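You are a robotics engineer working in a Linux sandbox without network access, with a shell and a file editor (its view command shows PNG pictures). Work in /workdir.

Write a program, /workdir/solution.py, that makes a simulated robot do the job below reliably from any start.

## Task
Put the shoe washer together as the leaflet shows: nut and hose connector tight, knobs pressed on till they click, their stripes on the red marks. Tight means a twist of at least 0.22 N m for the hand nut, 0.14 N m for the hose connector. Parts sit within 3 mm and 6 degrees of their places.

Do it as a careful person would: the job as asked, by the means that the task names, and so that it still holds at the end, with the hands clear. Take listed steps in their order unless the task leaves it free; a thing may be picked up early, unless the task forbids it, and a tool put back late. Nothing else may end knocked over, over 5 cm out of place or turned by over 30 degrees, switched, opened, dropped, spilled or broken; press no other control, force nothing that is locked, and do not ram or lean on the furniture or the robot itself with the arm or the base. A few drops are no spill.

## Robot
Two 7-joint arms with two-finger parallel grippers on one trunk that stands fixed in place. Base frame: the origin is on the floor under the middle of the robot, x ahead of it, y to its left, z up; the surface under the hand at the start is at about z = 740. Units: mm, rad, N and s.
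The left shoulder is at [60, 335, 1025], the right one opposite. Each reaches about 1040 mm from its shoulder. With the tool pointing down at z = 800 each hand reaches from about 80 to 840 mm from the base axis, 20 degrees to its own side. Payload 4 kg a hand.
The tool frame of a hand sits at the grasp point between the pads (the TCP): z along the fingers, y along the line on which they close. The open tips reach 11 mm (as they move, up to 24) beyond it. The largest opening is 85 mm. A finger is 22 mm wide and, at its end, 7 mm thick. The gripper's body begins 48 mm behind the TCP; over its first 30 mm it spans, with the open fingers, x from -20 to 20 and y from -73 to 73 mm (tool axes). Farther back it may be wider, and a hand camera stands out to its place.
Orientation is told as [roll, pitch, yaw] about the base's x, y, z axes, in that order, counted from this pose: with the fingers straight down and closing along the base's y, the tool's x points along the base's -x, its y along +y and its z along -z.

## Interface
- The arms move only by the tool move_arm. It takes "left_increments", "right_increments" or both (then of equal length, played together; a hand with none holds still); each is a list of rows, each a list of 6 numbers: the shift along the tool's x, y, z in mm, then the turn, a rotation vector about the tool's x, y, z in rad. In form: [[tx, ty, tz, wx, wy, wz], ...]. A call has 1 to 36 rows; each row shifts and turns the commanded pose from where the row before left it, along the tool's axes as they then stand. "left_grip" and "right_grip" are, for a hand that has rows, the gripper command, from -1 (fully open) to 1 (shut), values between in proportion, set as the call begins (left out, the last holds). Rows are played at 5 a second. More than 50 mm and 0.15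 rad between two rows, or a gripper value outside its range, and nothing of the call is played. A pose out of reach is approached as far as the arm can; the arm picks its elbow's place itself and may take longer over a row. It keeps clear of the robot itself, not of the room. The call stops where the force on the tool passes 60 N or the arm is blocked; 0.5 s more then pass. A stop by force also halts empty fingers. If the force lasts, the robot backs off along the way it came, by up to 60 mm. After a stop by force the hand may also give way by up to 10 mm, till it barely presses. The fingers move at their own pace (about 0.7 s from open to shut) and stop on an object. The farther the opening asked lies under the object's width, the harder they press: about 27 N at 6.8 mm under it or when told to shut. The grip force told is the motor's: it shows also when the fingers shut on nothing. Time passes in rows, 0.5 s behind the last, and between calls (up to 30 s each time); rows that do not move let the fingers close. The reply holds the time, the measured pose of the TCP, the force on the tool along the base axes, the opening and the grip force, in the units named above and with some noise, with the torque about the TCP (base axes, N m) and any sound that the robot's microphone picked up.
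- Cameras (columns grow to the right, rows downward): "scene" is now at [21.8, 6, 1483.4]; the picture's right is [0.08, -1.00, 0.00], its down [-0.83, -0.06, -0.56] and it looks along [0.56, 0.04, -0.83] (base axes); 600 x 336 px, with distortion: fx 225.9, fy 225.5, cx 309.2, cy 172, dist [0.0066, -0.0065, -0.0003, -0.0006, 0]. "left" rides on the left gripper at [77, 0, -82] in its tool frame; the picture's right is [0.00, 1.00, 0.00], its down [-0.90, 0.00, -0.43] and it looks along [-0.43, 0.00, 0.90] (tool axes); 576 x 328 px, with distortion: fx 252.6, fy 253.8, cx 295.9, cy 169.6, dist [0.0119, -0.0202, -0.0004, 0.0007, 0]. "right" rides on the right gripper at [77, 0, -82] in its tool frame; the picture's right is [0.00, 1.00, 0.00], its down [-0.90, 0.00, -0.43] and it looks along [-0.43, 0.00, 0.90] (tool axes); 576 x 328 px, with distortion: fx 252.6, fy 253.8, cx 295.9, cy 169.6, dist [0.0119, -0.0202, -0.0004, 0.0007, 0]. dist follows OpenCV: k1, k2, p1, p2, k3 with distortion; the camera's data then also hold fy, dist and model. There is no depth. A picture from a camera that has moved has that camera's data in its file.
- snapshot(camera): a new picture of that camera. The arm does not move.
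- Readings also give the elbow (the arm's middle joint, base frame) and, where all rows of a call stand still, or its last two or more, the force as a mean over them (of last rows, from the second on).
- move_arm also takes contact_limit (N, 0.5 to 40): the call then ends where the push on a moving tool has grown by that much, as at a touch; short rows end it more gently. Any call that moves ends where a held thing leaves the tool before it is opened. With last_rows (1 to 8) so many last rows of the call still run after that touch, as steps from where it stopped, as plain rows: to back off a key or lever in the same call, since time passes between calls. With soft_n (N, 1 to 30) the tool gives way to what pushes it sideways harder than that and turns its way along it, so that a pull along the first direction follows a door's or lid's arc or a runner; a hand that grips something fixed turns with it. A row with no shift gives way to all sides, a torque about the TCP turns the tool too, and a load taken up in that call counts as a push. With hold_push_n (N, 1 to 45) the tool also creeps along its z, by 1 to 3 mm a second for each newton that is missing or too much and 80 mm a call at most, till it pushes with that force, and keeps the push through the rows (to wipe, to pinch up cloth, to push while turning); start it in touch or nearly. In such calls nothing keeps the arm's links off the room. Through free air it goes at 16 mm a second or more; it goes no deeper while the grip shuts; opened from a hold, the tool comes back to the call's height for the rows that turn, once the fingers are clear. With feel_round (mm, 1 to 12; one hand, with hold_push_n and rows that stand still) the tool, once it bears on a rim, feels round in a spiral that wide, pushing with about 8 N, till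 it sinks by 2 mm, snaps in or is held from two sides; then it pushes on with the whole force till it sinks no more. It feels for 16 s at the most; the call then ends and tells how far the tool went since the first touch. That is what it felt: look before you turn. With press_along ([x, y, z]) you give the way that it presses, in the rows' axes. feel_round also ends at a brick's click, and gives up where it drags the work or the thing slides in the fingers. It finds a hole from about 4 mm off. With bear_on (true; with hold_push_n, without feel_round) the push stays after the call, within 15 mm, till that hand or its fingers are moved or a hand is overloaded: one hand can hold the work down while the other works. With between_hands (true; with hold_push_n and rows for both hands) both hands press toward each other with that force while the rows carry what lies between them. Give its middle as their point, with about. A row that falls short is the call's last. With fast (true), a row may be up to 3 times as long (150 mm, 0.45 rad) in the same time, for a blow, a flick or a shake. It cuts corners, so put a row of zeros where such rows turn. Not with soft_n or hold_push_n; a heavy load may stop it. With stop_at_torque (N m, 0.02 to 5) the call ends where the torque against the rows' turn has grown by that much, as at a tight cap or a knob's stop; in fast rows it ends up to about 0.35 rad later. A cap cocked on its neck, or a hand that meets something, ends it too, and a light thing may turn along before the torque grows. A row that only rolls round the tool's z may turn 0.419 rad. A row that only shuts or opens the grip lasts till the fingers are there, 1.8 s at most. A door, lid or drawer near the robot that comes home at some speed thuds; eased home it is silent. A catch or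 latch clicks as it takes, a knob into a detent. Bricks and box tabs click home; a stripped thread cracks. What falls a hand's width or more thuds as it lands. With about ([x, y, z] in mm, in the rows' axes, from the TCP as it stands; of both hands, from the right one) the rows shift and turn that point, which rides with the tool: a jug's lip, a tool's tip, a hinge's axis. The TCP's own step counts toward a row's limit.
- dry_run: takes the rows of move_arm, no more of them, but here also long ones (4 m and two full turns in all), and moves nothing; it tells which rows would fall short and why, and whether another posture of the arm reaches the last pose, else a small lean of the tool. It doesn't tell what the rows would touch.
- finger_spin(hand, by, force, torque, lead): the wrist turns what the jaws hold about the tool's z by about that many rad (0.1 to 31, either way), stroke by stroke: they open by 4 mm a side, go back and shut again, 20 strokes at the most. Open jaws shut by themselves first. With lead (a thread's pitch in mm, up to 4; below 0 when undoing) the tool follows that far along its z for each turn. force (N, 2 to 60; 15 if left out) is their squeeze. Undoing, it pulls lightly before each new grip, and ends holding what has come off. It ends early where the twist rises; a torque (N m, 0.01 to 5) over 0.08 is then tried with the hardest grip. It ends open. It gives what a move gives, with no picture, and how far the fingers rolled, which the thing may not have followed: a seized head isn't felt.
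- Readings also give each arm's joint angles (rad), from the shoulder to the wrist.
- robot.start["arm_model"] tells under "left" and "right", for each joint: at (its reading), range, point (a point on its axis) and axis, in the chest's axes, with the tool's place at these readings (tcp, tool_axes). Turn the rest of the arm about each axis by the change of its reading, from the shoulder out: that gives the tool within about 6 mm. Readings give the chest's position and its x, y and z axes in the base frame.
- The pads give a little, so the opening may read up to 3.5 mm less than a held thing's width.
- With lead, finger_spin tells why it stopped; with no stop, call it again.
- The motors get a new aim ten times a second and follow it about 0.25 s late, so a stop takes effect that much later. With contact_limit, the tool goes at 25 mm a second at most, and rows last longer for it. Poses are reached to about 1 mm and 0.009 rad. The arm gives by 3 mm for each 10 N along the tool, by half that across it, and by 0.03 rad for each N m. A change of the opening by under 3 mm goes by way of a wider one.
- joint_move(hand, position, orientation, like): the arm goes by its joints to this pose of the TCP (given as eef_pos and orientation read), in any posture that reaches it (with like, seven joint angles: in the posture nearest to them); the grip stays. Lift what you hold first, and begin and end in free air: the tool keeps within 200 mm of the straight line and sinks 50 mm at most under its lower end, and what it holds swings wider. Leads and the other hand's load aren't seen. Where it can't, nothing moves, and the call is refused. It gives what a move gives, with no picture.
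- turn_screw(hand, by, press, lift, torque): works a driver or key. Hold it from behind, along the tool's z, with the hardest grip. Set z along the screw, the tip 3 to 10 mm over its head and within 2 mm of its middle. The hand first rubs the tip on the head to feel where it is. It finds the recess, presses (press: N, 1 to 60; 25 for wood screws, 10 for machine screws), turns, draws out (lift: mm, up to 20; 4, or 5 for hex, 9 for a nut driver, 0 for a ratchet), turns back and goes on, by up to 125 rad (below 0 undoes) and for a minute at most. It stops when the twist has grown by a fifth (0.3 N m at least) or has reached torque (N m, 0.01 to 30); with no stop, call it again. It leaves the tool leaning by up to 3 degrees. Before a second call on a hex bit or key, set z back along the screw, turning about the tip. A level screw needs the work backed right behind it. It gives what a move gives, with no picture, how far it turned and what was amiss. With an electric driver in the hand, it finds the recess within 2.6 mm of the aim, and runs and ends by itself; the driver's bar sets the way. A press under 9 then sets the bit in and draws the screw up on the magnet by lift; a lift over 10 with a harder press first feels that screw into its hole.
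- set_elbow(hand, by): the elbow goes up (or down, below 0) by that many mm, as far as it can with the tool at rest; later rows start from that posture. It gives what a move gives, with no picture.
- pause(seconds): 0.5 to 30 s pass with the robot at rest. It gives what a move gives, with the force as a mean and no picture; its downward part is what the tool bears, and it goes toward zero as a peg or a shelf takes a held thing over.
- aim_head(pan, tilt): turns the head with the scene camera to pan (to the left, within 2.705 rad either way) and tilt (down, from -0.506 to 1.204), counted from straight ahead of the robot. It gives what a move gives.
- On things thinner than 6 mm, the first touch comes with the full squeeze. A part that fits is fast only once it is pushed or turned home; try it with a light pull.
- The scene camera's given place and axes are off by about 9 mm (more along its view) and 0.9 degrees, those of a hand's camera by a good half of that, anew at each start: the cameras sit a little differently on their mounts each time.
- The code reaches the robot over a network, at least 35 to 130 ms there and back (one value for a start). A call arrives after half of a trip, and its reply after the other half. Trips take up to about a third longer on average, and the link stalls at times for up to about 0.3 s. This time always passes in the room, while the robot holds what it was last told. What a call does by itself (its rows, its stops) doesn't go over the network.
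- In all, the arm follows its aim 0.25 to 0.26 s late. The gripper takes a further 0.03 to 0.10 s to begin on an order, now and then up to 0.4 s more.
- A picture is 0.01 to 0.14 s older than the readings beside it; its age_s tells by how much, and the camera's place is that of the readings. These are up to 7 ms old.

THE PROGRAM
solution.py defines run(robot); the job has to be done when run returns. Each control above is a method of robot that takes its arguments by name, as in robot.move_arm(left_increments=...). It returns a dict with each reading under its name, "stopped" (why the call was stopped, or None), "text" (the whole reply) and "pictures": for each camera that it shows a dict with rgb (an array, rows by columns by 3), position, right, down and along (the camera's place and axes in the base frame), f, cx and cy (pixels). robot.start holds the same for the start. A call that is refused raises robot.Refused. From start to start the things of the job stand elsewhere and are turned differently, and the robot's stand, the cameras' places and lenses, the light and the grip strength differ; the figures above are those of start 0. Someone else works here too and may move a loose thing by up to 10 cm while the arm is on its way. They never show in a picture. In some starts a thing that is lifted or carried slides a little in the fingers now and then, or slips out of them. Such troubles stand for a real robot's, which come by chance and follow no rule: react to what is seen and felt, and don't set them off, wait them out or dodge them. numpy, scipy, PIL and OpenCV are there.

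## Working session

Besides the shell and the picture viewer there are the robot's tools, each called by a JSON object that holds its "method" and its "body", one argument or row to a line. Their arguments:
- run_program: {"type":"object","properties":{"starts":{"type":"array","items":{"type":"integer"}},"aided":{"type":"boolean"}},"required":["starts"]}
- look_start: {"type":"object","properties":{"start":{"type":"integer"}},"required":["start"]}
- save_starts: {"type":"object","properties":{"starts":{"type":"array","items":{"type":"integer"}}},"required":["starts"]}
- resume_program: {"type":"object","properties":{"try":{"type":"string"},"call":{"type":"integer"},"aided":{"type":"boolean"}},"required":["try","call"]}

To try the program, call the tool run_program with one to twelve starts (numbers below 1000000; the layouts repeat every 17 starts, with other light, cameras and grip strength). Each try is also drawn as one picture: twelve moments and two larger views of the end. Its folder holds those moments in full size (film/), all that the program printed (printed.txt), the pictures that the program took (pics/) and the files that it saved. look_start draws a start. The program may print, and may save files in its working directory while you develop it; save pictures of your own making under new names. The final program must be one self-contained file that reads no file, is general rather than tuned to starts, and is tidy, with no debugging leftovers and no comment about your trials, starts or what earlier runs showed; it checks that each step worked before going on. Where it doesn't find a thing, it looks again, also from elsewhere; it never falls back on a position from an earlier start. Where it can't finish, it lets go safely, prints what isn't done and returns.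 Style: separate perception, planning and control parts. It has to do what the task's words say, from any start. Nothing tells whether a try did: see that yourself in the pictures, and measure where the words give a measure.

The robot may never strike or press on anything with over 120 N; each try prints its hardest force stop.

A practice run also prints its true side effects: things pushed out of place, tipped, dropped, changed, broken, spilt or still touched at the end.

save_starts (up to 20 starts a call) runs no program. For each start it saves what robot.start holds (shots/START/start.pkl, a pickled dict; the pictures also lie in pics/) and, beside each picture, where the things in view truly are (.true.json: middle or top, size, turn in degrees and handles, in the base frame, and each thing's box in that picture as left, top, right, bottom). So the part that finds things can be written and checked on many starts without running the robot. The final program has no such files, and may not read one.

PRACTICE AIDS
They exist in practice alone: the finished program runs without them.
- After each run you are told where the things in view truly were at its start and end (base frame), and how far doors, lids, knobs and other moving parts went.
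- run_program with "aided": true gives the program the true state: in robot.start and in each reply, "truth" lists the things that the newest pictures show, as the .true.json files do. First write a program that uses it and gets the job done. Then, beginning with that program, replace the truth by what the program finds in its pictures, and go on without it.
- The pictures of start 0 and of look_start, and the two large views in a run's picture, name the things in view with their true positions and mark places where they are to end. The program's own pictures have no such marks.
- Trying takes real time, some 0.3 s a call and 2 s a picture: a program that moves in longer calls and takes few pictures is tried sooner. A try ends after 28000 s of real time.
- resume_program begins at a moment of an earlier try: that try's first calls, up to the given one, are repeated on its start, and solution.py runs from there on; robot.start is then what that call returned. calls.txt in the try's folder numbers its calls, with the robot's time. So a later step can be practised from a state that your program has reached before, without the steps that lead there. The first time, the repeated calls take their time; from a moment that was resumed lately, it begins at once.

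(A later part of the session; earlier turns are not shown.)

{"method": "run_program", "body": {
  "starts": [2,6,9,13,15,16]
}}

```text
start 2: the program ran to its end; ended at 126 s after 71 calls; force stops 0; side effects: none; picture: runs/014_start2/film.png
truly, at the start (base frame, mm): shoe washer middle [409.0, -65.0, 863.0], turned -94.0 degrees; wall brush middle [571.0, 319.0, 825.0], turned -103.0 degrees; wall brush middle [538.0, 258.0, 825.0], turned -23.0 degrees; lint filter middle [660.0, 133.0, 825.0], turned 116.0 degrees; wall brush middle [494.0, 476.0, 825.0], turned 71.0 degrees; wall brush middle [240.0, -526.0, 825.0], turned 103.0 degrees; wall brush middle [288.0, -415.0, 825.0], turned -33.0 degrees; lint filter middle [370.0, -523.0, 825.0], turned 33.0 degrees; wall brush middle [652.0, -397.0, 825.0], turned 86.0 degrees; wash disc middle [296.0, 207.0, 755.0], turned -97.0 degrees; black brush ring middle [400.0, -300.0, 755.0], turned -90.0 degrees; spindle spacer middle [422.0, 206.0, 748.0], turned -66.0 degrees; orange brush ring middle [553.0, -306.0, 755.0], turned -97.0 degrees; spindle spacer middle [342.0, 442.0, 748.0], turned -113.0 degrees; yellow brush ring middle [290.0, -308.0, 755.0], turned 80.0 degrees; hand nut middle [576.0, 152.0, 751.0], turned -62.0 degrees
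truly, at the end (base frame, mm): shoe washer middle [409.0, -65.0, 863.0], turned -94.0 degrees; wall brush middle [571.0, 319.0, 825.0], turned -103.0 degrees; wall brush middle [538.0, 258.0, 825.0], turned -23.0 degrees; lint filter middle [660.0, 133.0, 825.0], turned 116.0 degrees; wall brush middle [494.0, 476.0, 825.0], turned 71.0 degrees; wall brush middle [240.0, -526.0, 825.0], turned 103.0 degrees; wall brush middle [288.0, -415.0, 825.0], turned -33.0 degrees; lint filter middle [370.0, -523.0, 825.0], turned 33.0 degrees; wall brush middle [652.0, -397.0, 825.0], turned 86.0 degrees; wash disc middle [296.0, 207.0, 755.0], turned -97.0 degrees; black brush ring middle [400.0, -300.0, 755.0], turned -90.0 degrees; spindle spacer middle [422.0, 206.0, 748.0], turned -66.0 degrees; orange brush ring middle [553.0, -306.0, 755.0], turned -97.0 degrees; spindle spacer middle [342.0, 442.0, 748.0], turned -113.0 degrees; yellow brush ring middle [290.0, -308.0, 755.0], turned 80.0 degrees; hand nut middle [576.0, 152.0, 751.0], turned -62.0 degrees
t45 r56 c18 p3 calibrated @[377.6, -63.1, 740.0] yaw -3.7 lean 0 share=0.97
t104 r137 c57 p15 calibrated @[377.4, -62.8, 740.0] yaw -3.6 lean 0 share=0.95
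t121 r162 c71 p19 STOP @[601.5, -366.9, 1081.7] yaw 90.0 lean 155 text=time: 121.0 left_eef_pos: [314.3, 544.9, 1155.1] left_orientation: [-0.002, 0.197, -3.136] left_ft_force: [-0.7, -0.5, -0.4] left_wrist_torque: [0.0, 0.01, 0.0] left_opening: 85.3 left_grasp_force: 0.0 left_joint angles: [0.229, -0.147, 0.915, 1.609, -0.007, 1.468, 0.686] left_elbow: [9.5, 349.9, 14
Stopping: a pose was out of reach.
Not fitted: wash disc, black brush ring, spacer, orange brush ring, spacer, yellow brush ring, hand nut, wall brush, wall brush, wall brush, wall brush, wall brush, wall brush, lint filter, lint filter, knob, knob, soap cup, hose connector.

start 6: the program ran to its end; ended at 1615 s after 932 calls; force stops 0; side effects: none; picture: runs/014_start6/film.png
truly, at the start (base frame, mm): shoe washer middle [432.0, 0.0, 863.0], turned -90.0 degrees; wall brush middle [316.0, 516.0, 825.0], turned 38.0 degrees; wall brush middle [611.0, 375.0, 825.0], turned -40.0 degrees; lint filter middle [386.0, 525.0, 825.0], turned -42.0 degrees; wall brush middle [583.0, 202.0, 825.0], turned 104.0 degrees; wall brush middle [367.0, -332.0, 825.0], turned -113.0 degrees; wall brush middle [680.0, -299.0, 825.0], turned 16.0 degrees; lint filter middle [740.0, -131.0, 825.0], turned 91.0 degrees; wall brush middle [396.0, -471.0, 825.0], turned 157.0 degrees; wash disc middle [297.0, 272.0, 755.0], turned -75.0 degrees; black brush ring middle [405.0, -228.0, 755.0], turned 103.0 degrees; spindle spacer middle [474.0, 218.0, 748.0], turned -23.0 degrees; orange brush ring middle [543.0, -287.0, 755.0], turned -124.0 degrees; spindle spacer middle [608.0, 480.0, 748.0], turned 87.0 degrees; yellow brush ring middle [269.0, -237.0, 755.0], turned 84.0 degrees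; soap cup middle [270.0, -333.0, 758.0], turned -70.0 degrees
truly, at the end (base frame, mm): shoe washer middle [432.0, 0.0, 863.0], turned -90.0 degrees; wall brush middle [491.0, 91.0, 910.0], turned -45.0 degrees; wall brush middle [271.0, 0.0, 910.0], turned 90.0 degrees; lint filter middle [401.0, 135.0, 910.0], turned 0.0 degrees; wall brush middle [309.0, 92.0, 910.0], turned 45.0 degrees; wall brush middle [491.0, -91.0, 910.0], turned -135.0 degrees; wall brush middle [308.0, -91.0, 910.0], turned 136.0 degrees; lint filter middle [401.0, -134.0, 910.0], turned 180.0 degrees; wall brush middle [475.0, 5.0, 884.0], turned -89.0 degrees; wash disc middle [400.0, 0.0, 819.0], turned -91.0 degrees; black brush ring middle [400.0, 0.0, 849.0], turned 179.0 degrees; orange brush ring middle [400.0, 0.0, 895.0], turned -90.0 degrees; yellow brush ring middle [400.0, 0.0, 941.0], turned 89.0 degrees; soap cup middle [590.0, -33.0, 993.0], turned -180.0 degrees; hand nut middle [400.0, 0.0, 967.0], turned 11.0 degrees; hose connector middle [590.0, -100.0, 992.0], turned -17.0 degrees
9 p114 tighten  angle=0.41 height=0 twists=[0.13] F=[1.10 -0.30 3.80]
t1577 r3828 c910 p114 tighten  angle=0.36 height=0 twists=[0.11] F=[0.50 -1.40 3.20]
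t1578 r3836 c911 p114 tighten  angle=0.24 height=0 twists=[0.06] F=[1.00 0.70 2.60]
t1579 r3844 c912 p114 tighten  angle=0.12 height=0 twists=[0.04] F=[0.20 1.90 2.70]
t1580 r3852 c913 p114 stroke  resisted=True angle=0.09 height=0 z=0.86 F=[0.00 0.70 2.70] M=[0.02 0.09 -0.13] w=28.00
t1581 r3867 c915 p114 tighten  angle=-0.03 height=0 twists=[0.22 0.17] F=[0.20 2.16 2.50]
t1585 r3899 c919 p114 tighten  angle=-0.08 height=0 twists=[0.25 0.22 0.33 0.29] F=[-0.73 2.24 2.86]
t1588 r3906 c922 p115 washer  share=0.95 moved=[-0.15 0.53 -0.09] doubt=[0.11 0.10 0.06]
t1588 r3906 c922 p115 seated hose connector  share=0.93 overlap=0.82 views=1.00 error=[-0.87 0.09 -1.06 -0.02]
t1601 r3923 c931 p118 washer  share=0.98 moved=[0.00 -0.11 -0.03] doubt=[0.09 0.09 0.05]
t1601 r3923 c931 p118 washer  share=0.96 moved=[0.08 0.08 -0.05] doubt=[0.09 0.08 0.05]
t1601 r3923 c931 p118 washer  share=0.95 moved=[0.43 -0.04 -0.01] doubt=[0.14 0.13 0.07]
t1601 r3923 c931 p118 seated hand nut  share=0.69 overlap=0.50 views=3.00 error=[0.11 -0.26 -1.50 2.06]
t1601 r3923 c931 p118 seated wall brush  share=0.55 overlap=0.79 views=1.01 error=[0.61 -0.39 0.07 -0.06]
t1601 r3924 c931 p118 seated wall brush  share=0.61 overlap=0.85 views=2.68 error=[-0.01 -0.51 0.94 -0.82]
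t1601 r3924 c931 p118 seated wall brush  share=0.79 overlap=0.81 views=2.77 error=[-1.52 -0.38 0.12 -3.58]
t1601 r3924 c931 p118 seated wall brush  share=0.71 overlap=0.81 views=2.18 error=[-0.02 -1.30 0.90 -0.95]
t1601 r3924 c931 p118 seated wall brush  share=0.81 overlap=0.88 views=1.15 error=[-0.54 -1.04 2.18 2.57]
t1601 r3925 c931 p118 seated wall brush  share=0.50 overlap=0.62 views=2.70 error=[0.24 0.54 -2.06 1.41]
t1601 r3925 c931 p118 seated lint filter  share=0.64 overlap=0.87 views=2.28 error=[-0.35 -1.14 2.39 -5.02]
t1601 r3925 c931 p118 seated lint filter  share=0.71 overlap=0.79 views=2.06 error=[0.68 -0.82 1.41 4.20]
t1601 r3926 c931 p118 seated knob  share=0.27 overlap=0.00 views=3.00 error=[-0.09 -0.11 -0.11 -110.81]
t1601 r3926 c931 p118 seated knob  share=0.23 overlap=0.00 views=3.00 error=[-0.34 -0.07 -1.09 -148.71]
t1601 r3926 c931 p118 seated soap cup  share=0.94 overlap=0.64 views=3.00 error=[0.29 0.36 -0.61 -0.08]
t1601 r3927 c931 p118 seated hose connector  share=0.89 overlap=0.66 views=3.00 error=[-0.11 -0.05 0.01 1.62]
Not fitted: knob, knob.

start 9: the program ran to its end; ended at 1404 s after 764 calls; force stops 0; side effects: none; picture: runs/014_start9/film.png
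truly, at the start (base frame, mm): shoe washer middle [467.0, 2.0, 863.0], turned 90.0 degrees; wall brush middle [409.0, 509.0, 825.0], turned 79.0 degrees; wall brush middle [613.0, 196.0, 825.0], turned -7.0 degrees; lint filter middle [515.0, 426.0, 835.0], turned -4.0 degrees; wall brush middle [555.0, 537.0, 825.0], turned 50.0 degrees; wall brush middle [269.0, -386.0, 825.0], turned -6.0 degrees; wall brush middle [633.0, -387.0, 825.0], turned 63.0 degrees; lint filter middle [560.0, -196.0, 825.0], turned -89.0 degrees; wall brush middle [561.0, -469.0, 825.0], turned 124.0 degrees; wash disc middle [344.0, 265.0, 755.0], turned -90.0 degrees; black brush ring middle [448.0, -243.0, 755.0], turned -81.0 degrees; spindle spacer middle [491.0, 247.0, 748.0], turned 64.0 degrees; orange brush ring middle [657.0, -294.0, 755.0], turned -2.0 degrees; spindle spacer middle [453.0, 316.0, 748.0], turned -106.0 degrees; yellow brush ring middle [313.0, -220.0, 755.0], turned -91.0 degrees; soap cup middle [418.0, -340.0, 758.0], turned 108.0 degrees
truly, at the end (base frame, mm): shoe washer middle [467.0, 2.0, 863.0], turned 90.0 degrees; wall brush middle [369.0, 3.0, 910.0], turned 91.0 degrees; wall brush middle [408.0, 94.0, 910.0], turned 45.0 degrees; lint filter middle [499.0, 137.0, 910.0], turned 0.0 degrees; wall brush middle [590.0, 94.0, 910.0], turned -46.0 degrees; wall brush middle [627.0, 3.0, 910.0], turned -91.0 degrees; wall brush middle [590.0, -89.0, 910.0], turned -136.0 degrees; lint filter middle [498.0, -132.0, 910.0], turned 179.0 degrees; wall brush middle [407.0, -89.0, 910.0], turned 134.0 degrees; wash disc middle [498.0, 2.0, 819.0], turned -90.0 degrees; black brush ring middle [499.0, 2.0, 849.0], turned -90.0 degrees; orange brush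 ring middle [498.0, 2.0, 895.0], turned -1.0 degrees; yellow brush ring middle [499.0, 3.0, 941.0], turned -89.0 degrees; soap cup middle [308.0, 35.0, 993.0], turned -180.0 degrees; hand nut middle [498.0, 2.0, 967.0], turned -115.0 degrees; hose connector middle [308.0, 103.0, 992.0], turned 137.0 degrees
re of the arm reaches the last pose)
t1387 r3251 c756 p86 dry run @[360.3, -22.8, 1183.8] yaw -123.2 lean 166 text=left hand would fall short: row 9 (row 9: joint 1 at its end (1 is at the shoulder); short by 9.0 mm and 0.052 rad; another posture of the arm reaches the last pose)
t1387 r3251 c757 p86 dry run @[360.3, -22.8, 1183.8] yaw -123.2 lean 166 text=left hand would fall short: row 9 (row 9: joint 1 at its end (1 is at the shoulder); short by 9.0 mm and 0.052 rad; another posture of the arm reaches the last pose)
t1387 r3252 c758 p86 dry run @[360.3, -22.8, 1183.8] yaw -123.2 lean 166 text=left hand would fall short: row 9 (row 9: joint 1 at its end (1 is at the shoulder); short by 9.0 mm and 0.052 rad; another posture of the arm reaches the last pose)
t1387 r3252 c758 p86 no way @[360.3, -22.8, 1183.8] yaw -123.2 lean 166 side=left
t1395 r3262 c764 p88 washer  share=0.95 moved=[-0.34 0.23 -0.06] doubt=[0.08 0.08 0.05]
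t1395 r3262 c764 p88 washer  share=0.97 moved=[-0.33 -0.02 0.04] doubt=[0.09 0.10 0.04]
t1395 r3262 c764 p88 washer  share=0.98 moved=[-0.49 0.71 -0.09] doubt=[0.09 0.09 0.05]
t1395 r3262 c764 p88 seated hand nut  share=0.93 overlap=0.56 views=3.00 error=[0.39 -0.18 -0.60 4.43]
t1395 r3263 c764 p88 seated wall brush  share=0.74 overlap=0.87 views=2.57 error=[-1.72 0.29 -0.38 -1.84]
t1395 r3263 c764 p88 seated wall brush  share=0.77 overlap=0.83 views=2.61 error=[0.38 -0.69 0.84 -0.17]
t1395 r3263 c764 p88 seated wall brush  share=0.89 overlap=0.86 views=2.35 error=[-0.46 -0.21 0.63 -1.52]
t1395 r3263 c764 p88 seated wall brush  share=0.79 overlap=0.86 views=1.98 error=[1.79 -0.40 1.05 1.61]
t1395 r3264 c764 p88 seated wall brush  share=0.64 overlap=0.88 views=2.87 error=[0.61 -0.37 0.97 -1.08]
t1395 r3264 c764 p88 seated wall brush  share=0.82 overlap=0.84 views=2.71 error=[0.38 -1.11 1.47 1.49]
t1395 r3264 c764 p88 seated lint filter  share=0.83 overlap=0.89 views=1.93 error=[1.50 0.36 -0.24 3.97]
t1395 r3264 c764 p88 seated lint filter  share=0.82 overlap=0.88 views=2.82 error=[-0.91 0.61 -0.97 -6.85]
t1395 r3265 c764 p88 seated knob  share=0.88 overlap=0.93 views=3.00 error=[-0.32 0.24 -0.25 2.05]
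t1395 r3265 c764 p88 seated knob  share=0.87 overlap=0.94 views=3.00 error=[-0.39 0.31 -0.17 1.38]
t1395 r3266 c764 p88 seated soap cup  share=0.96 overlap=0.80 views=2.65 error=[-0.21 0.42 -0.48 0.14]
t1395 r3266 c764 p88 seated hose connector  share=0.96 overlap=0.78 views=2.08 error=[-0.15 -0.42 -0.07 0.92]
The shoe washer is together.

start 13: the program ran to its end; ended at 4090 s after 2531 calls; force stops 0; side effects: none; picture: runs/014_start13/film.png
truly, at the start (base frame, mm): shoe washer middle [502.0, -42.0, 863.0], turned -90.0 degrees; wall brush middle [466.0, 182.0, 825.0], turned 113.0 degrees; wall brush middle [330.0, 499.0, 825.0], turned -18.0 degrees; lint filter middle [473.0, 494.0, 825.0], turned -29.0 degrees; wall brush middle [651.0, 312.0, 825.0], turned 110.0 degrees; wall brush middle [265.0, -380.0, 825.0], turned 92.0 degrees; wall brush middle [747.0, -244.0, 825.0], turned 86.0 degrees; lint filter middle [578.0, -497.0, 835.0], turned 94.0 degrees; wall brush middle [421.0, -517.0, 825.0], turned -179.0 degrees; wash disc middle [341.0, 209.0, 755.0], turned -93.0 degrees; black brush ring middle [433.0, -279.0, 755.0], turned -73.0 degrees; spindle spacer middle [547.0, 161.0, 748.0], turned -100.0 degrees; orange brush ring middle [598.0, -280.0, 755.0], turned 63.0 degrees; spindle spacer middle [522.0, 268.0, 748.0], turned 144.0 degrees; yellow brush ring middle [308.0, -280.0, 755.0], turned 94.0 degrees; soap cup middle [502.0, -378.0, 758.0], turned -78.0 degrees
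truly, at the end (base frame, mm): shoe washer middle [502.0, -42.0, 863.0], turned -90.0 degrees; wall brush middle [380.0, 51.0, 910.0], turned 45.0 degrees; wall brush middle [563.0, 49.0, 910.0], turned -47.0 degrees; lint filter middle [472.0, 92.0, 910.0], turned -1.0 degrees; wall brush middle [341.0, -40.0, 910.0], turned 88.0 degrees; wall brush middle [561.0, -133.0, 910.0], turned -135.0 degrees; wall brush middle [378.0, -133.0, 910.0], turned 134.0 degrees; lint filter middle [470.0, -176.0, 910.0], turned 179.0 degrees; wall brush middle [600.0, -43.0, 910.0], turned -91.0 degrees; wash disc middle [471.0, -42.0, 819.0], turned 179.0 degrees; black brush ring middle [471.0, -41.0, 849.0], turned -1.0 degrees; orange brush ring middle [470.0, -41.0, 895.0], turned 89.0 degrees; yellow brush ring middle [470.0, -41.0, 941.0], turned 89.0 degrees; soap cup middle [660.0, -77.0, 993.0], turned -1.0 degrees; hand nut middle [471.0, -42.0, 967.0], turned -95.0 degrees; hose connector middle [660.0, -143.0, 992.0], turned 57.0 degrees
.80
t4047 r6016 c2507 p574 stroke  resisted=False angle=-1.00 height=0 z=-1.02 F=[9.90 -2.40 -0.60] M=[-0.14 -0.09 0.04] w=28.00
t4057 r6047 c2511 p574 stroke  resisted=True angle=1.32 height=0 z=-0.15 F=[1.60 0.80 -0.30] M=[-0.03 0.00 0.01] w=27.80
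t4058 r6053 c2512 p574 tighten  angle=1.20 height=0 twists=[0.15] F=[2.40 2.00 0.70]
t4060 r6063 c2514 p574 tighten  angle=1.15 height=0 twists=[0.21 0.05] F=[3.08 1.67 0.10]
t4061 r6069 c2515 p574 tighten  angle=1.03 height=0 twists=[0.17] F=[3.00 1.60 -0.50]
t4064 r6087 c2519 p574 tighten  angle=0.98 height=0 twists=[0.23 0.24 0.22 0.25] F=[2.50 1.24 0.17]
t4067 r6094 c2522 p575 washer  share=0.88 moved=[-0.33 0.61 -0.05] doubt=[0.09 0.13 0.05]
t4067 r6094 c2522 p575 seated hose connector  share=0.98 overlap=0.76 views=1.00 error=[-0.07 -0.53 -1.60 0.17]
t4079 r6110 c2531 p578 washer  share=0.96 moved=[-0.37 0.59 0.05] doubt=[0.09 0.08 0.04]
t4079 r6110 c2531 p578 washer  share=0.96 moved=[-0.49 0.68 -0.02] doubt=[0.10 0.10 0.05]
t4079 r6110 c2531 p578 washer  share=0.95 moved=[-0.10 0.65 0.09] doubt=[0.08 0.07 0.05]
t4079 r6111 c2531 p578 seated hand nut  share=0.74 overlap=0.65 views=3.00 error=[-0.53 -0.33 -1.21 -1.32]
t4079 r6111 c2531 p578 seated wall brush  share=0.74 overlap=0.84 views=2.33 error=[0.25 -0.46 1.25 -1.91]
t4079 r6111 c2531 p578 seated wall brush  share=0.79 overlap=0.82 views=2.25 error=[-0.30 0.31 0.82 -2.19]
t4079 r6111 c2531 p578 seated wall brush  share=0.80 overlap=0.82 views=2.52 error=[-0.45 -1.05 0.32 1.23]
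t4079 r6112 c2531 p578 seated wall brush  share=0.60 overlap=0.89 views=2.14 error=[-0.35 -0.75 1.45 0.21]
t4079 r6112 c2531 p578 seated wall brush  share=0.82 overlap=0.82 views=2.63 error=[0.28 0.03 -0.12 2.10]
t4079 r6112 c2531 p578 seated wall brush  share=0.78 overlap=0.84 views=2.68 error=[-1.67 0.25 -0.25 -3.90]
t4079 r6113 c2531 p578 seated lint filter  share=0.60 overlap=0.89 views=2.47 error=[-0.16 -0.09 -0.40 1.02]
t4079 r6113 c2531 p578 seated lint filter  share=0.55 overlap=0.85 views=2.84 error=[-1.34 -0.50 1.18 -4.20]
t4079 r6113 c2531 p578 seated knob  share=0.96 overlap=0.90 views=3.00 error=[-0.20 0.76 -0.80 0.54]
t4079 r6114 c2531 p578 seated knob  share=0.95 overlap=0.89 views=3.00 error=[-0.08 0.73 -0.62 -1.91]
t4079 r6114 c2531 p578 seated soap cup  share=0.98 overlap=0.74 views=3.00 error=[-0.51 -0.23 -0.97 -0.56]
t4079 r6114 c2531 p578 seated hose connector  share=0.86 overlap=0.60 views=3.00 error=[-0.50 -0.54 -0.47 -0.28]
The shoe washer is together.

start 15: the program ran to its end; ended at 1442 s after 1063 calls; force stops 0; side effects: none; picture: runs/014_start15/film.png
truly, at the start (base frame, mm): shoe washer middle [541.0, 151.0, 863.0], turned -89.0 degrees; wall brush middle [566.0, 701.0, 825.0], turned 121.0 degrees; wall brush middle [455.0, 655.0, 825.0], turned 35.0 degrees; lint filter middle [731.0, 627.0, 825.0], turned -13.0 degrees; wall brush middle [634.0, 414.0, 825.0], turned -120.0 degrees; wall brush middle [413.0, -325.0, 825.0], turned 29.0 degrees; wall brush middle [606.0, -194.0, 825.0], turned -151.0 degrees; lint filter middle [814.0, -172.0, 825.0], turned 43.0 degrees; wall brush middle [687.0, -198.0, 825.0], turned -171.0 degrees; wash disc middle [405.0, 406.0, 755.0], turned -94.0 degrees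; black brush ring middle [499.0, -86.0, 755.0], turned -77.0 degrees; spindle spacer middle [524.0, 373.0, 748.0], turned 38.0 degrees; orange brush ring middle [654.0, -87.0, 755.0], turned 161.0 degrees; spindle spacer middle [731.0, 352.0, 748.0], turned 180.0 degrees; yellow brush ring middle [371.0, -95.0, 755.0], turned -91.0 degrees; soap cup middle [532.0, -191.0, 758.0], turned -89.0 degrees
truly, at the end (base frame, mm): shoe washer middle [541.0, 151.0, 863.0], turned -89.0 degrees; wall brush middle [417.0, 240.0, 910.0], turned 45.0 degrees; wall brush middle [381.0, 149.0, 910.0], turned 91.0 degrees; lint filter middle [508.0, 285.0, 910.0], turned 2.0 degrees; wall brush middle [638.0, 152.0, 910.0], turned -89.0 degrees; wall brush middle [420.0, 57.0, 910.0], turned 136.0 degrees; wall brush middle [600.0, 243.0, 910.0], turned -45.0 degrees; lint filter middle [511.0, 16.0, 910.0], turned -180.0 degrees; wall brush middle [603.0, 60.0, 910.0], turned -135.0 degrees; wash disc middle [509.0, 150.0, 819.0], turned 180.0 degrees; black brush ring middle [509.0, 150.0, 849.0], turned -90.0 degrees; orange brush ring middle [510.0, 150.0, 895.0], turned -179.0 degrees; yellow brush ring middle [510.0, 150.0, 941.0], turned 0.0 degrees; soap cup middle [700.0, 119.0, 993.0], turned -179.0 degrees; hand nut middle [510.0, 150.0, 967.0], turned -10.0 degrees; hose connector middle [701.0, 53.0, 992.0], turned 14.0 degrees
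 p87 dry run @[541.2, 59.2, 1177.8] yaw -37.6 lean 154 text=left hand would fall short: row 13, 14, 15, 16, 17 (row 13: joint 1 at its end (1 is at the shoulder); short by 9.0 mm and 0.052 rad; another posture of the arm reaches the last pose)
t1427 r4089 c1059 p87 dry run @[541.2, 59.2, 1177.8] yaw -37.6 lean 154 text=left hand would fall short: row 13, 14, 15, 16, 17 (row 13: joint 1 at its end (1 is at the shoulder); short by 9.0 mm and 0.052 rad; another posture of the arm reaches the last pose)
t1427 r4089 c1060 p87 dry run @[541.2, 59.2, 1177.8] yaw -37.6 lean 154 text=left hand would fall short: row 13, 14, 15, 16, 17 (row 13: joint 1 at its end (1 is at the shoulder); short by 9.0 mm and 0.052 rad; another posture of the arm reaches the last pose)
t1427 r4089 c1060 p87 no way @[541.2, 59.2, 1177.8] yaw -37.6 lean 154 side=left
t1433 r4094 c1063 p88 washer  share=0.97 moved=[-1.10 -0.05 -0.10] doubt=[0.08 0.08 0.04]
t1433 r4094 c1063 p88 washer  share=0.97 moved=[-0.96 0.14 -0.14] doubt=[0.09 0.10 0.05]
t1433 r4094 c1063 p88 washer  share=0.98 moved=[-0.54 0.22 -0.06] doubt=[0.08 0.08 0.05]
t1433 r4095 c1063 p88 seated hand nut  share=0.73 overlap=0.51 views=3.00 error=[0.37 -0.49 -1.27 2.29]
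t1433 r4095 c1063 p88 seated wall brush  share=0.79 overlap=0.88 views=2.28 error=[-1.32 0.24 0.40 -3.23]
t1433 r4095 c1063 p88 seated wall brush  share=0.82 overlap=0.85 views=1.54 error=[0.05 -0.52 0.67 -3.08]
t1433 r4095 c1063 p88 seated wall brush  share=0.66 overlap=0.85 views=2.84 error=[0.69 0.90 0.44 0.38]
t1433 r4096 c1063 p88 seated wall brush  share=0.81 overlap=0.81 views=2.52 error=[-0.41 -0.51 0.24 -1.72]
t1433 r4096 c1063 p88 seated wall brush  share=0.81 overlap=0.82 views=2.67 error=[-0.94 -0.91 0.23 -1.48]
t1433 r4096 c1063 p88 seated wall brush  share=0.75 overlap=0.86 views=2.75 error=[1.07 -1.08 0.78 1.73]
t1433 r4096 c1063 p88 seated lint filter  share=0.74 overlap=0.89 views=2.34 error=[0.39 0.01 0.16 1.34]
t1433 r4097 c1063 p88 seated lint filter  share=0.61 overlap=0.83 views=2.87 error=[2.31 -0.82 0.61 5.96]
t1433 r4097 c1063 p88 seated knob  share=0.95 overlap=0.86 views=3.00 error=[-0.52 -0.38 -0.14 0.47]
t1433 r4098 c1063 p88 seated knob  share=0.24 overlap=0.00 views=3.00 error=[-0.02 1.09 1.74 -140.47]
t1433 r4098 c1063 p88 seated soap cup  share=0.99 overlap=0.61 views=3.00 error=[-0.54 1.07 -0.28 -0.28]
t1433 r4098 c1063 p88 seated hose connector  share=0.93 overlap=0.67 views=3.00 error=[-1.10 0.40 0.02 0.23]
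Not fitted: knob.

start 16: the program ran to its end; ended at 1758 s after 977 calls; force stops 0; side effects: none; picture: runs/014_start16/film.png
truly, at the start (base frame, mm): shoe washer middle [565.0, 55.0, 863.0], turned -92.0 degrees; wall brush middle [650.0, 537.0, 825.0], turned -118.0 degrees; wall brush middle [636.0, 261.0, 825.0], turned 74.0 degrees; lint filter middle [731.0, 489.0, 825.0], turned -36.0 degrees; wall brush middle [722.0, 269.0, 825.0], turned -120.0 degrees; wall brush middle [368.0, -423.0, 825.0], turned -28.0 degrees; wall brush middle [391.0, -291.0, 825.0], turned 167.0 degrees; lint filter middle [731.0, -150.0, 825.0], turned 115.0 degrees; wall brush middle [445.0, -428.0, 825.0], turned -174.0 degrees; wash disc middle [430.0, 323.0, 755.0], turned -91.0 degrees; black brush ring middle [548.0, -188.0, 755.0], turned -84.0 degrees; spindle spacer middle [769.0, 380.0, 748.0], turned 75.0 degrees; orange brush ring middle [757.0, -254.0, 755.0], turned 77.0 degrees; spindle spacer middle [552.0, 272.0, 748.0], turned -96.0 degrees; yellow brush ring middle [425.0, -179.0, 755.0], turned -89.0 degrees; soap cup middle [648.0, -158.0, 758.0], turned 148.0 degrees
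truly, at the end (base frame, mm): shoe washer middle [565.0, 55.0, 863.0], turned -92.0 degrees; wall brush middle [628.0, 145.0, 910.0], turned -47.0 degrees; wall brush middle [446.0, 151.0, 910.0], turned 44.0 degrees; lint filter middle [537.0, 190.0, 910.0], turned -2.0 degrees; wall brush middle [663.0, 52.0, 910.0], turned -92.0 degrees; wall brush middle [439.0, -33.0, 910.0], turned 133.0 degrees; wall brush middle [405.0, 61.0, 910.0], turned 88.0 degrees; lint filter middle [530.0, -77.0, 910.0], turned 179.0 degrees; wall brush middle [623.0, -37.0, 910.0], turned -138.0 degrees; wash disc middle [534.0, 56.0, 819.0], turned -92.0 degrees; black brush ring middle [534.0, 57.0, 849.0], turned -92.0 degrees; orange brush ring middle [534.0, 56.0, 879.0], turned 90.0 degrees; spindle spacer middle [552.0, 272.0, 748.0], turned -96.0 degrees; yellow brush ring middle [534.0, 56.0, 925.0], turned -93.0 degrees; soap cup middle [648.0, -158.0, 758.0], turned 148.0 degrees; hand nut middle [534.0, 56.0, 967.0], turned 46.0 degrees
.24 z=-0.95 F=[-2.70 0.80 -1.60] M=[-0.01 0.23 0.08] w=28.20
t1699 r3886 c947 p139 stroke  resisted=False angle=-0.90 height=0 z=-0.06 F=[-0.10 -1.70 0.60] M=[-0.06 0.08 -0.05] w=28.60
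t1708 r3947 c951 p139 stroke  resisted=False angle=-0.90 height=0 z=-0.15 F=[-3.60 -2.00 0.00] M=[0.06 -0.03 0.02] w=28.60
t1718 r4017 c955 p139 stroke  resisted=False angle=-0.90 height=0 z=-0.38 F=[-2.60 0.50 0.50] M=[-0.04 0.15 -0.03] w=28.80
t1724 r4032 c959 p139 stroke  resisted=True angle=0.81 height=0 z=0.77 F=[0.70 1.30 -0.20] M=[-0.04 -0.04 0.00] w=28.40
t1728 r4047 c963 p139 tighten  angle=0.69 height=0 twists=[0.26 0.31 0.22 0.26] F=[2.04 1.66 1.62]
t1731 r4052 c966 p140 washer  share=0.99 moved=[0.20 0.24 0.04] doubt=[0.09 0.14 0.05]
t1731 r4052 c966 p140 seated hose connector  share=1.00 overlap=0.55 views=1.00 error=[0.05 0.09 -1.98 0.09]
t1750 r4068 c977 p143 washer  share=0.96 moved=[-0.09 -0.08 -0.05] doubt=[0.09 0.09 0.05]
t1750 r4068 c977 p143 washer  share=0.95 moved=[0.35 -0.12 -0.05] doubt=[0.08 0.08 0.06]
t1750 r4068 c977 p143 washer  share=0.96 moved=[0.50 -0.11 -0.09] doubt=[0.13 0.12 0.07]
t1750 r4069 c977 p143 seated hand nut  share=0.95 overlap=0.56 views=3.00 error=[0.70 -0.29 -1.37 -1.16]
t1750 r4069 c977 p143 seated wall brush  share=0.51 overlap=0.88 views=2.01 error=[0.41 0.62 0.95 0.84]
t1750 r4069 c977 p143 seated wall brush  share=0.89 overlap=0.76 views=1.16 error=[-1.09 0.68 -1.63 0.50]
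t1750 r4069 c977 p143 seated wall brush  share=0.80 overlap=0.87 views=1.22 error=[-0.11 -1.23 1.30 -0.30]
t1750 r4070 c977 p143 seated wall brush  share=0.75 overlap=0.80 views=2.75 error=[0.39 -0.41 0.64 0.80]
t1750 r4070 c977 p143 seated wall brush  share=0.74 overlap=0.80 views=2.84 error=[0.44 -1.46 2.06 0.66]
t1750 r4070 c977 p143 seated wall brush  share=0.77 overlap=0.80 views=2.75 error=[0.33 -0.36 1.17 0.21]
t1750 r4070 c977 p143 seated lint filter  share=0.65 overlap=0.85 views=2.86 error=[-0.19 -0.64 0.72 0.42]
t1750 r4071 c977 p143 seated lint filter  share=0.63 overlap=0.72 views=2.83 error=[0.00 -0.94 0.76 -0.72]
t1750 r4071 c977 p143 seated knob  share=0.98 overlap=0.84 views=3.00 error=[0.61 -0.59 1.21 0.70]
t1750 r4072 c977 p143 seated knob  share=0.95 overlap=0.83 views=3.00 error=[0.35 -0.36 -0.14 0.62]
t1750 r4072 c977 p143 seated soap cup  share=0.42 overlap=0.00 views=2.98 error=[0.01 -0.30 -0.77 2.78]
t1750 r4072 c977 p143 seated hose connector  share=0.83 overlap=0.59 views=3.00 error=[-0.10 0.22 0.26 -0.72]
Not fitted: soap cup.
```

```bash
cd /workdir; cat > dev/sb.sh <<'EOF'
#!/bin/bash
# setbacks overview: sb.sh RUN [START]
for d in /workdir/runs/$(printf %03d $1)_start${2:-*}; do echo "== $d $(tail -1 $d/printed.txt | cut -c1-150)"; awk '/^t[0-9]/{t=$1" "$4} /Trying|Stopping|SKIP|Error|Withdraw/{print "  ",t,substr($0,1,140)}' $d/printed.txt; done
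EOF
chmod +x dev/sb.sh; dev/sb.sh 14; grep -h STOP runs/014_start2/printed.txt | cut -c1-100; tail -3 runs/014_start2/calls.txt
```

```text
== /workdir/runs/014_start13 The shoe washer is together.
   t321 p35 Trying again: the fingers missed the orange brush ring.
   t912 p61 Trying again: a pose was out of reach.
   t1432 p137 Trying again: the wall brush wasn't where it had been.
   t1458 p142 Trying again: the wall brush wasn't where it had been.
   t1481 p145 Trying again: the wall brush wasn't where it had been.
   t1526 p148 Trying again: the fingers missed the wall brush.
   t1714 p183 Trying again: no wall brush can be gripped.
   t2245 p282 Trying again: no wall brush was found.
   t2584 p349 Trying again: no wall brush was found.
   t3224 p467 Trying again: no wall brush was found.
   t3702 p553 Trying again: the wall brush wasn't where it had been.
   t3702 p553 t3702 r5360 c2292 p553 SKIP STEP  
== /workdir/runs/014_start15 Not fitted: knob.
   t235 p30 Trying again: the spacer wasn't where it had been.
   t682 p50 Trying again: the wall brush didn't go in.
   t1129 p76 Trying again: no way leads to the part.
   t1129 p76 Trying again: no way leads to the part.
   t1129 p76 Trying again: no way leads to the part.
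   t1129 p76 Trying again: no way leads to the part.
   t1129 p76 Trying again: no way leads to the part.
   t1129 p76 Trying again: no way leads to the part.
   t1129 p76 t1129 r2913 c881 p76 SKIP STEP  
   t1229 p81 Trying again: the hose connector didn't draw tight.
== /workdir/runs/014_start16 Not fitted: soap cup.
   t258 p32 Trying again: the spacer wasn't where it had been.
   t289 p35 Trying again: the spacer wasn't where it had been.
   t319 p38 Trying again: the spacer wasn't where it had been.
   t350 p41 Trying again: the spacer wasn't where it had been.
   t381 p44 Trying again: the spacer wasn't where it had been.
   t381 p44 t381 r518 c183 p44 SKIP STEP  
   t458 p50 Trying again: the spacer wasn't where it had been.
   t489 p53 Trying again: the spacer wasn't where it had been.
   t520 p56 Trying again: the spacer wasn't where it had been.
   t1022 p77 Trying again: a pose was out of reach.
   t1053 p79 Trying again: the wall brush didn't go in.
   t1081 p84 Trying again: the wall brush wasn't where it had been.
   t1142 p90 Trying again: the wall brush wasn't where it had been.
   t1296 p102 Trying again: the lint filter wasn't where it had been.
   t1312 p105 Trying again: the lint filter wasn't where it had been.
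   t1327 p108 Trying again: the lint filter wasn't where it had been.
   t1487 p117 Trying again: the knob didn't go in.
   t1548 p125 Trying again: the soap cup wasn't where it had been.
   t1560 p128 Trying again: the soap cup wasn't where it had been.
   t1573 p131 Trying again: the soap cup wasn't where it had been.
   t1585 p134 Trying again: the soap cup wasn't where it had been.
   t1598 p137 Trying again: the soap cup wasn't where it had been.
   t1598 p137 t1598 r3456 c894 p137 SKIP STEP  
== /workdir/runs/014_start2 Not fitted: wash disc, black brush ring, spacer, orange brush ring, spacer, yellow brush ring, hand nut, wall brush, wall brush, wall brush, wall brus
   t121 p19 Stopping: a pose was out of reach.
== /workdir/runs/014_start6 Not fitted: knob, knob.
   t233 p29 Trying again: the fingers missed the black brush ring.
   t303 p33 Trying again: the spacer left the fingers.
   t1113 p78 Trying again: a pose was out of reach.
   t1154 p82 Trying again: a pose was out of reach.
   t1191 p86 Trying again: a pose was out of reach.
   t1234 p90 Trying again: a pose was out of reach.
   t1235 p90 Trying again: a pose was out of reach.
   t1326 p105 Trying again: a pose was out of reach.
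   t1330 p105 Trying again: the knob left the fingers.
   t1330 p105 t1330 r2905 c746 p105 SKIP STEP  
== /workdir/runs/014_start9 The shoe washer is together.
   t662 p48 Trying again: the wall brush didn't go in.
t121 r162 c71 p19 STOP @[601.5, -366.9, 1081.7] yaw 90.0 lean 155 text=time: 121.0 left_eef_pos: [31
69 121.0 s move_arm
70 121.1 s dry_run
71 125.5 s move_arm
```

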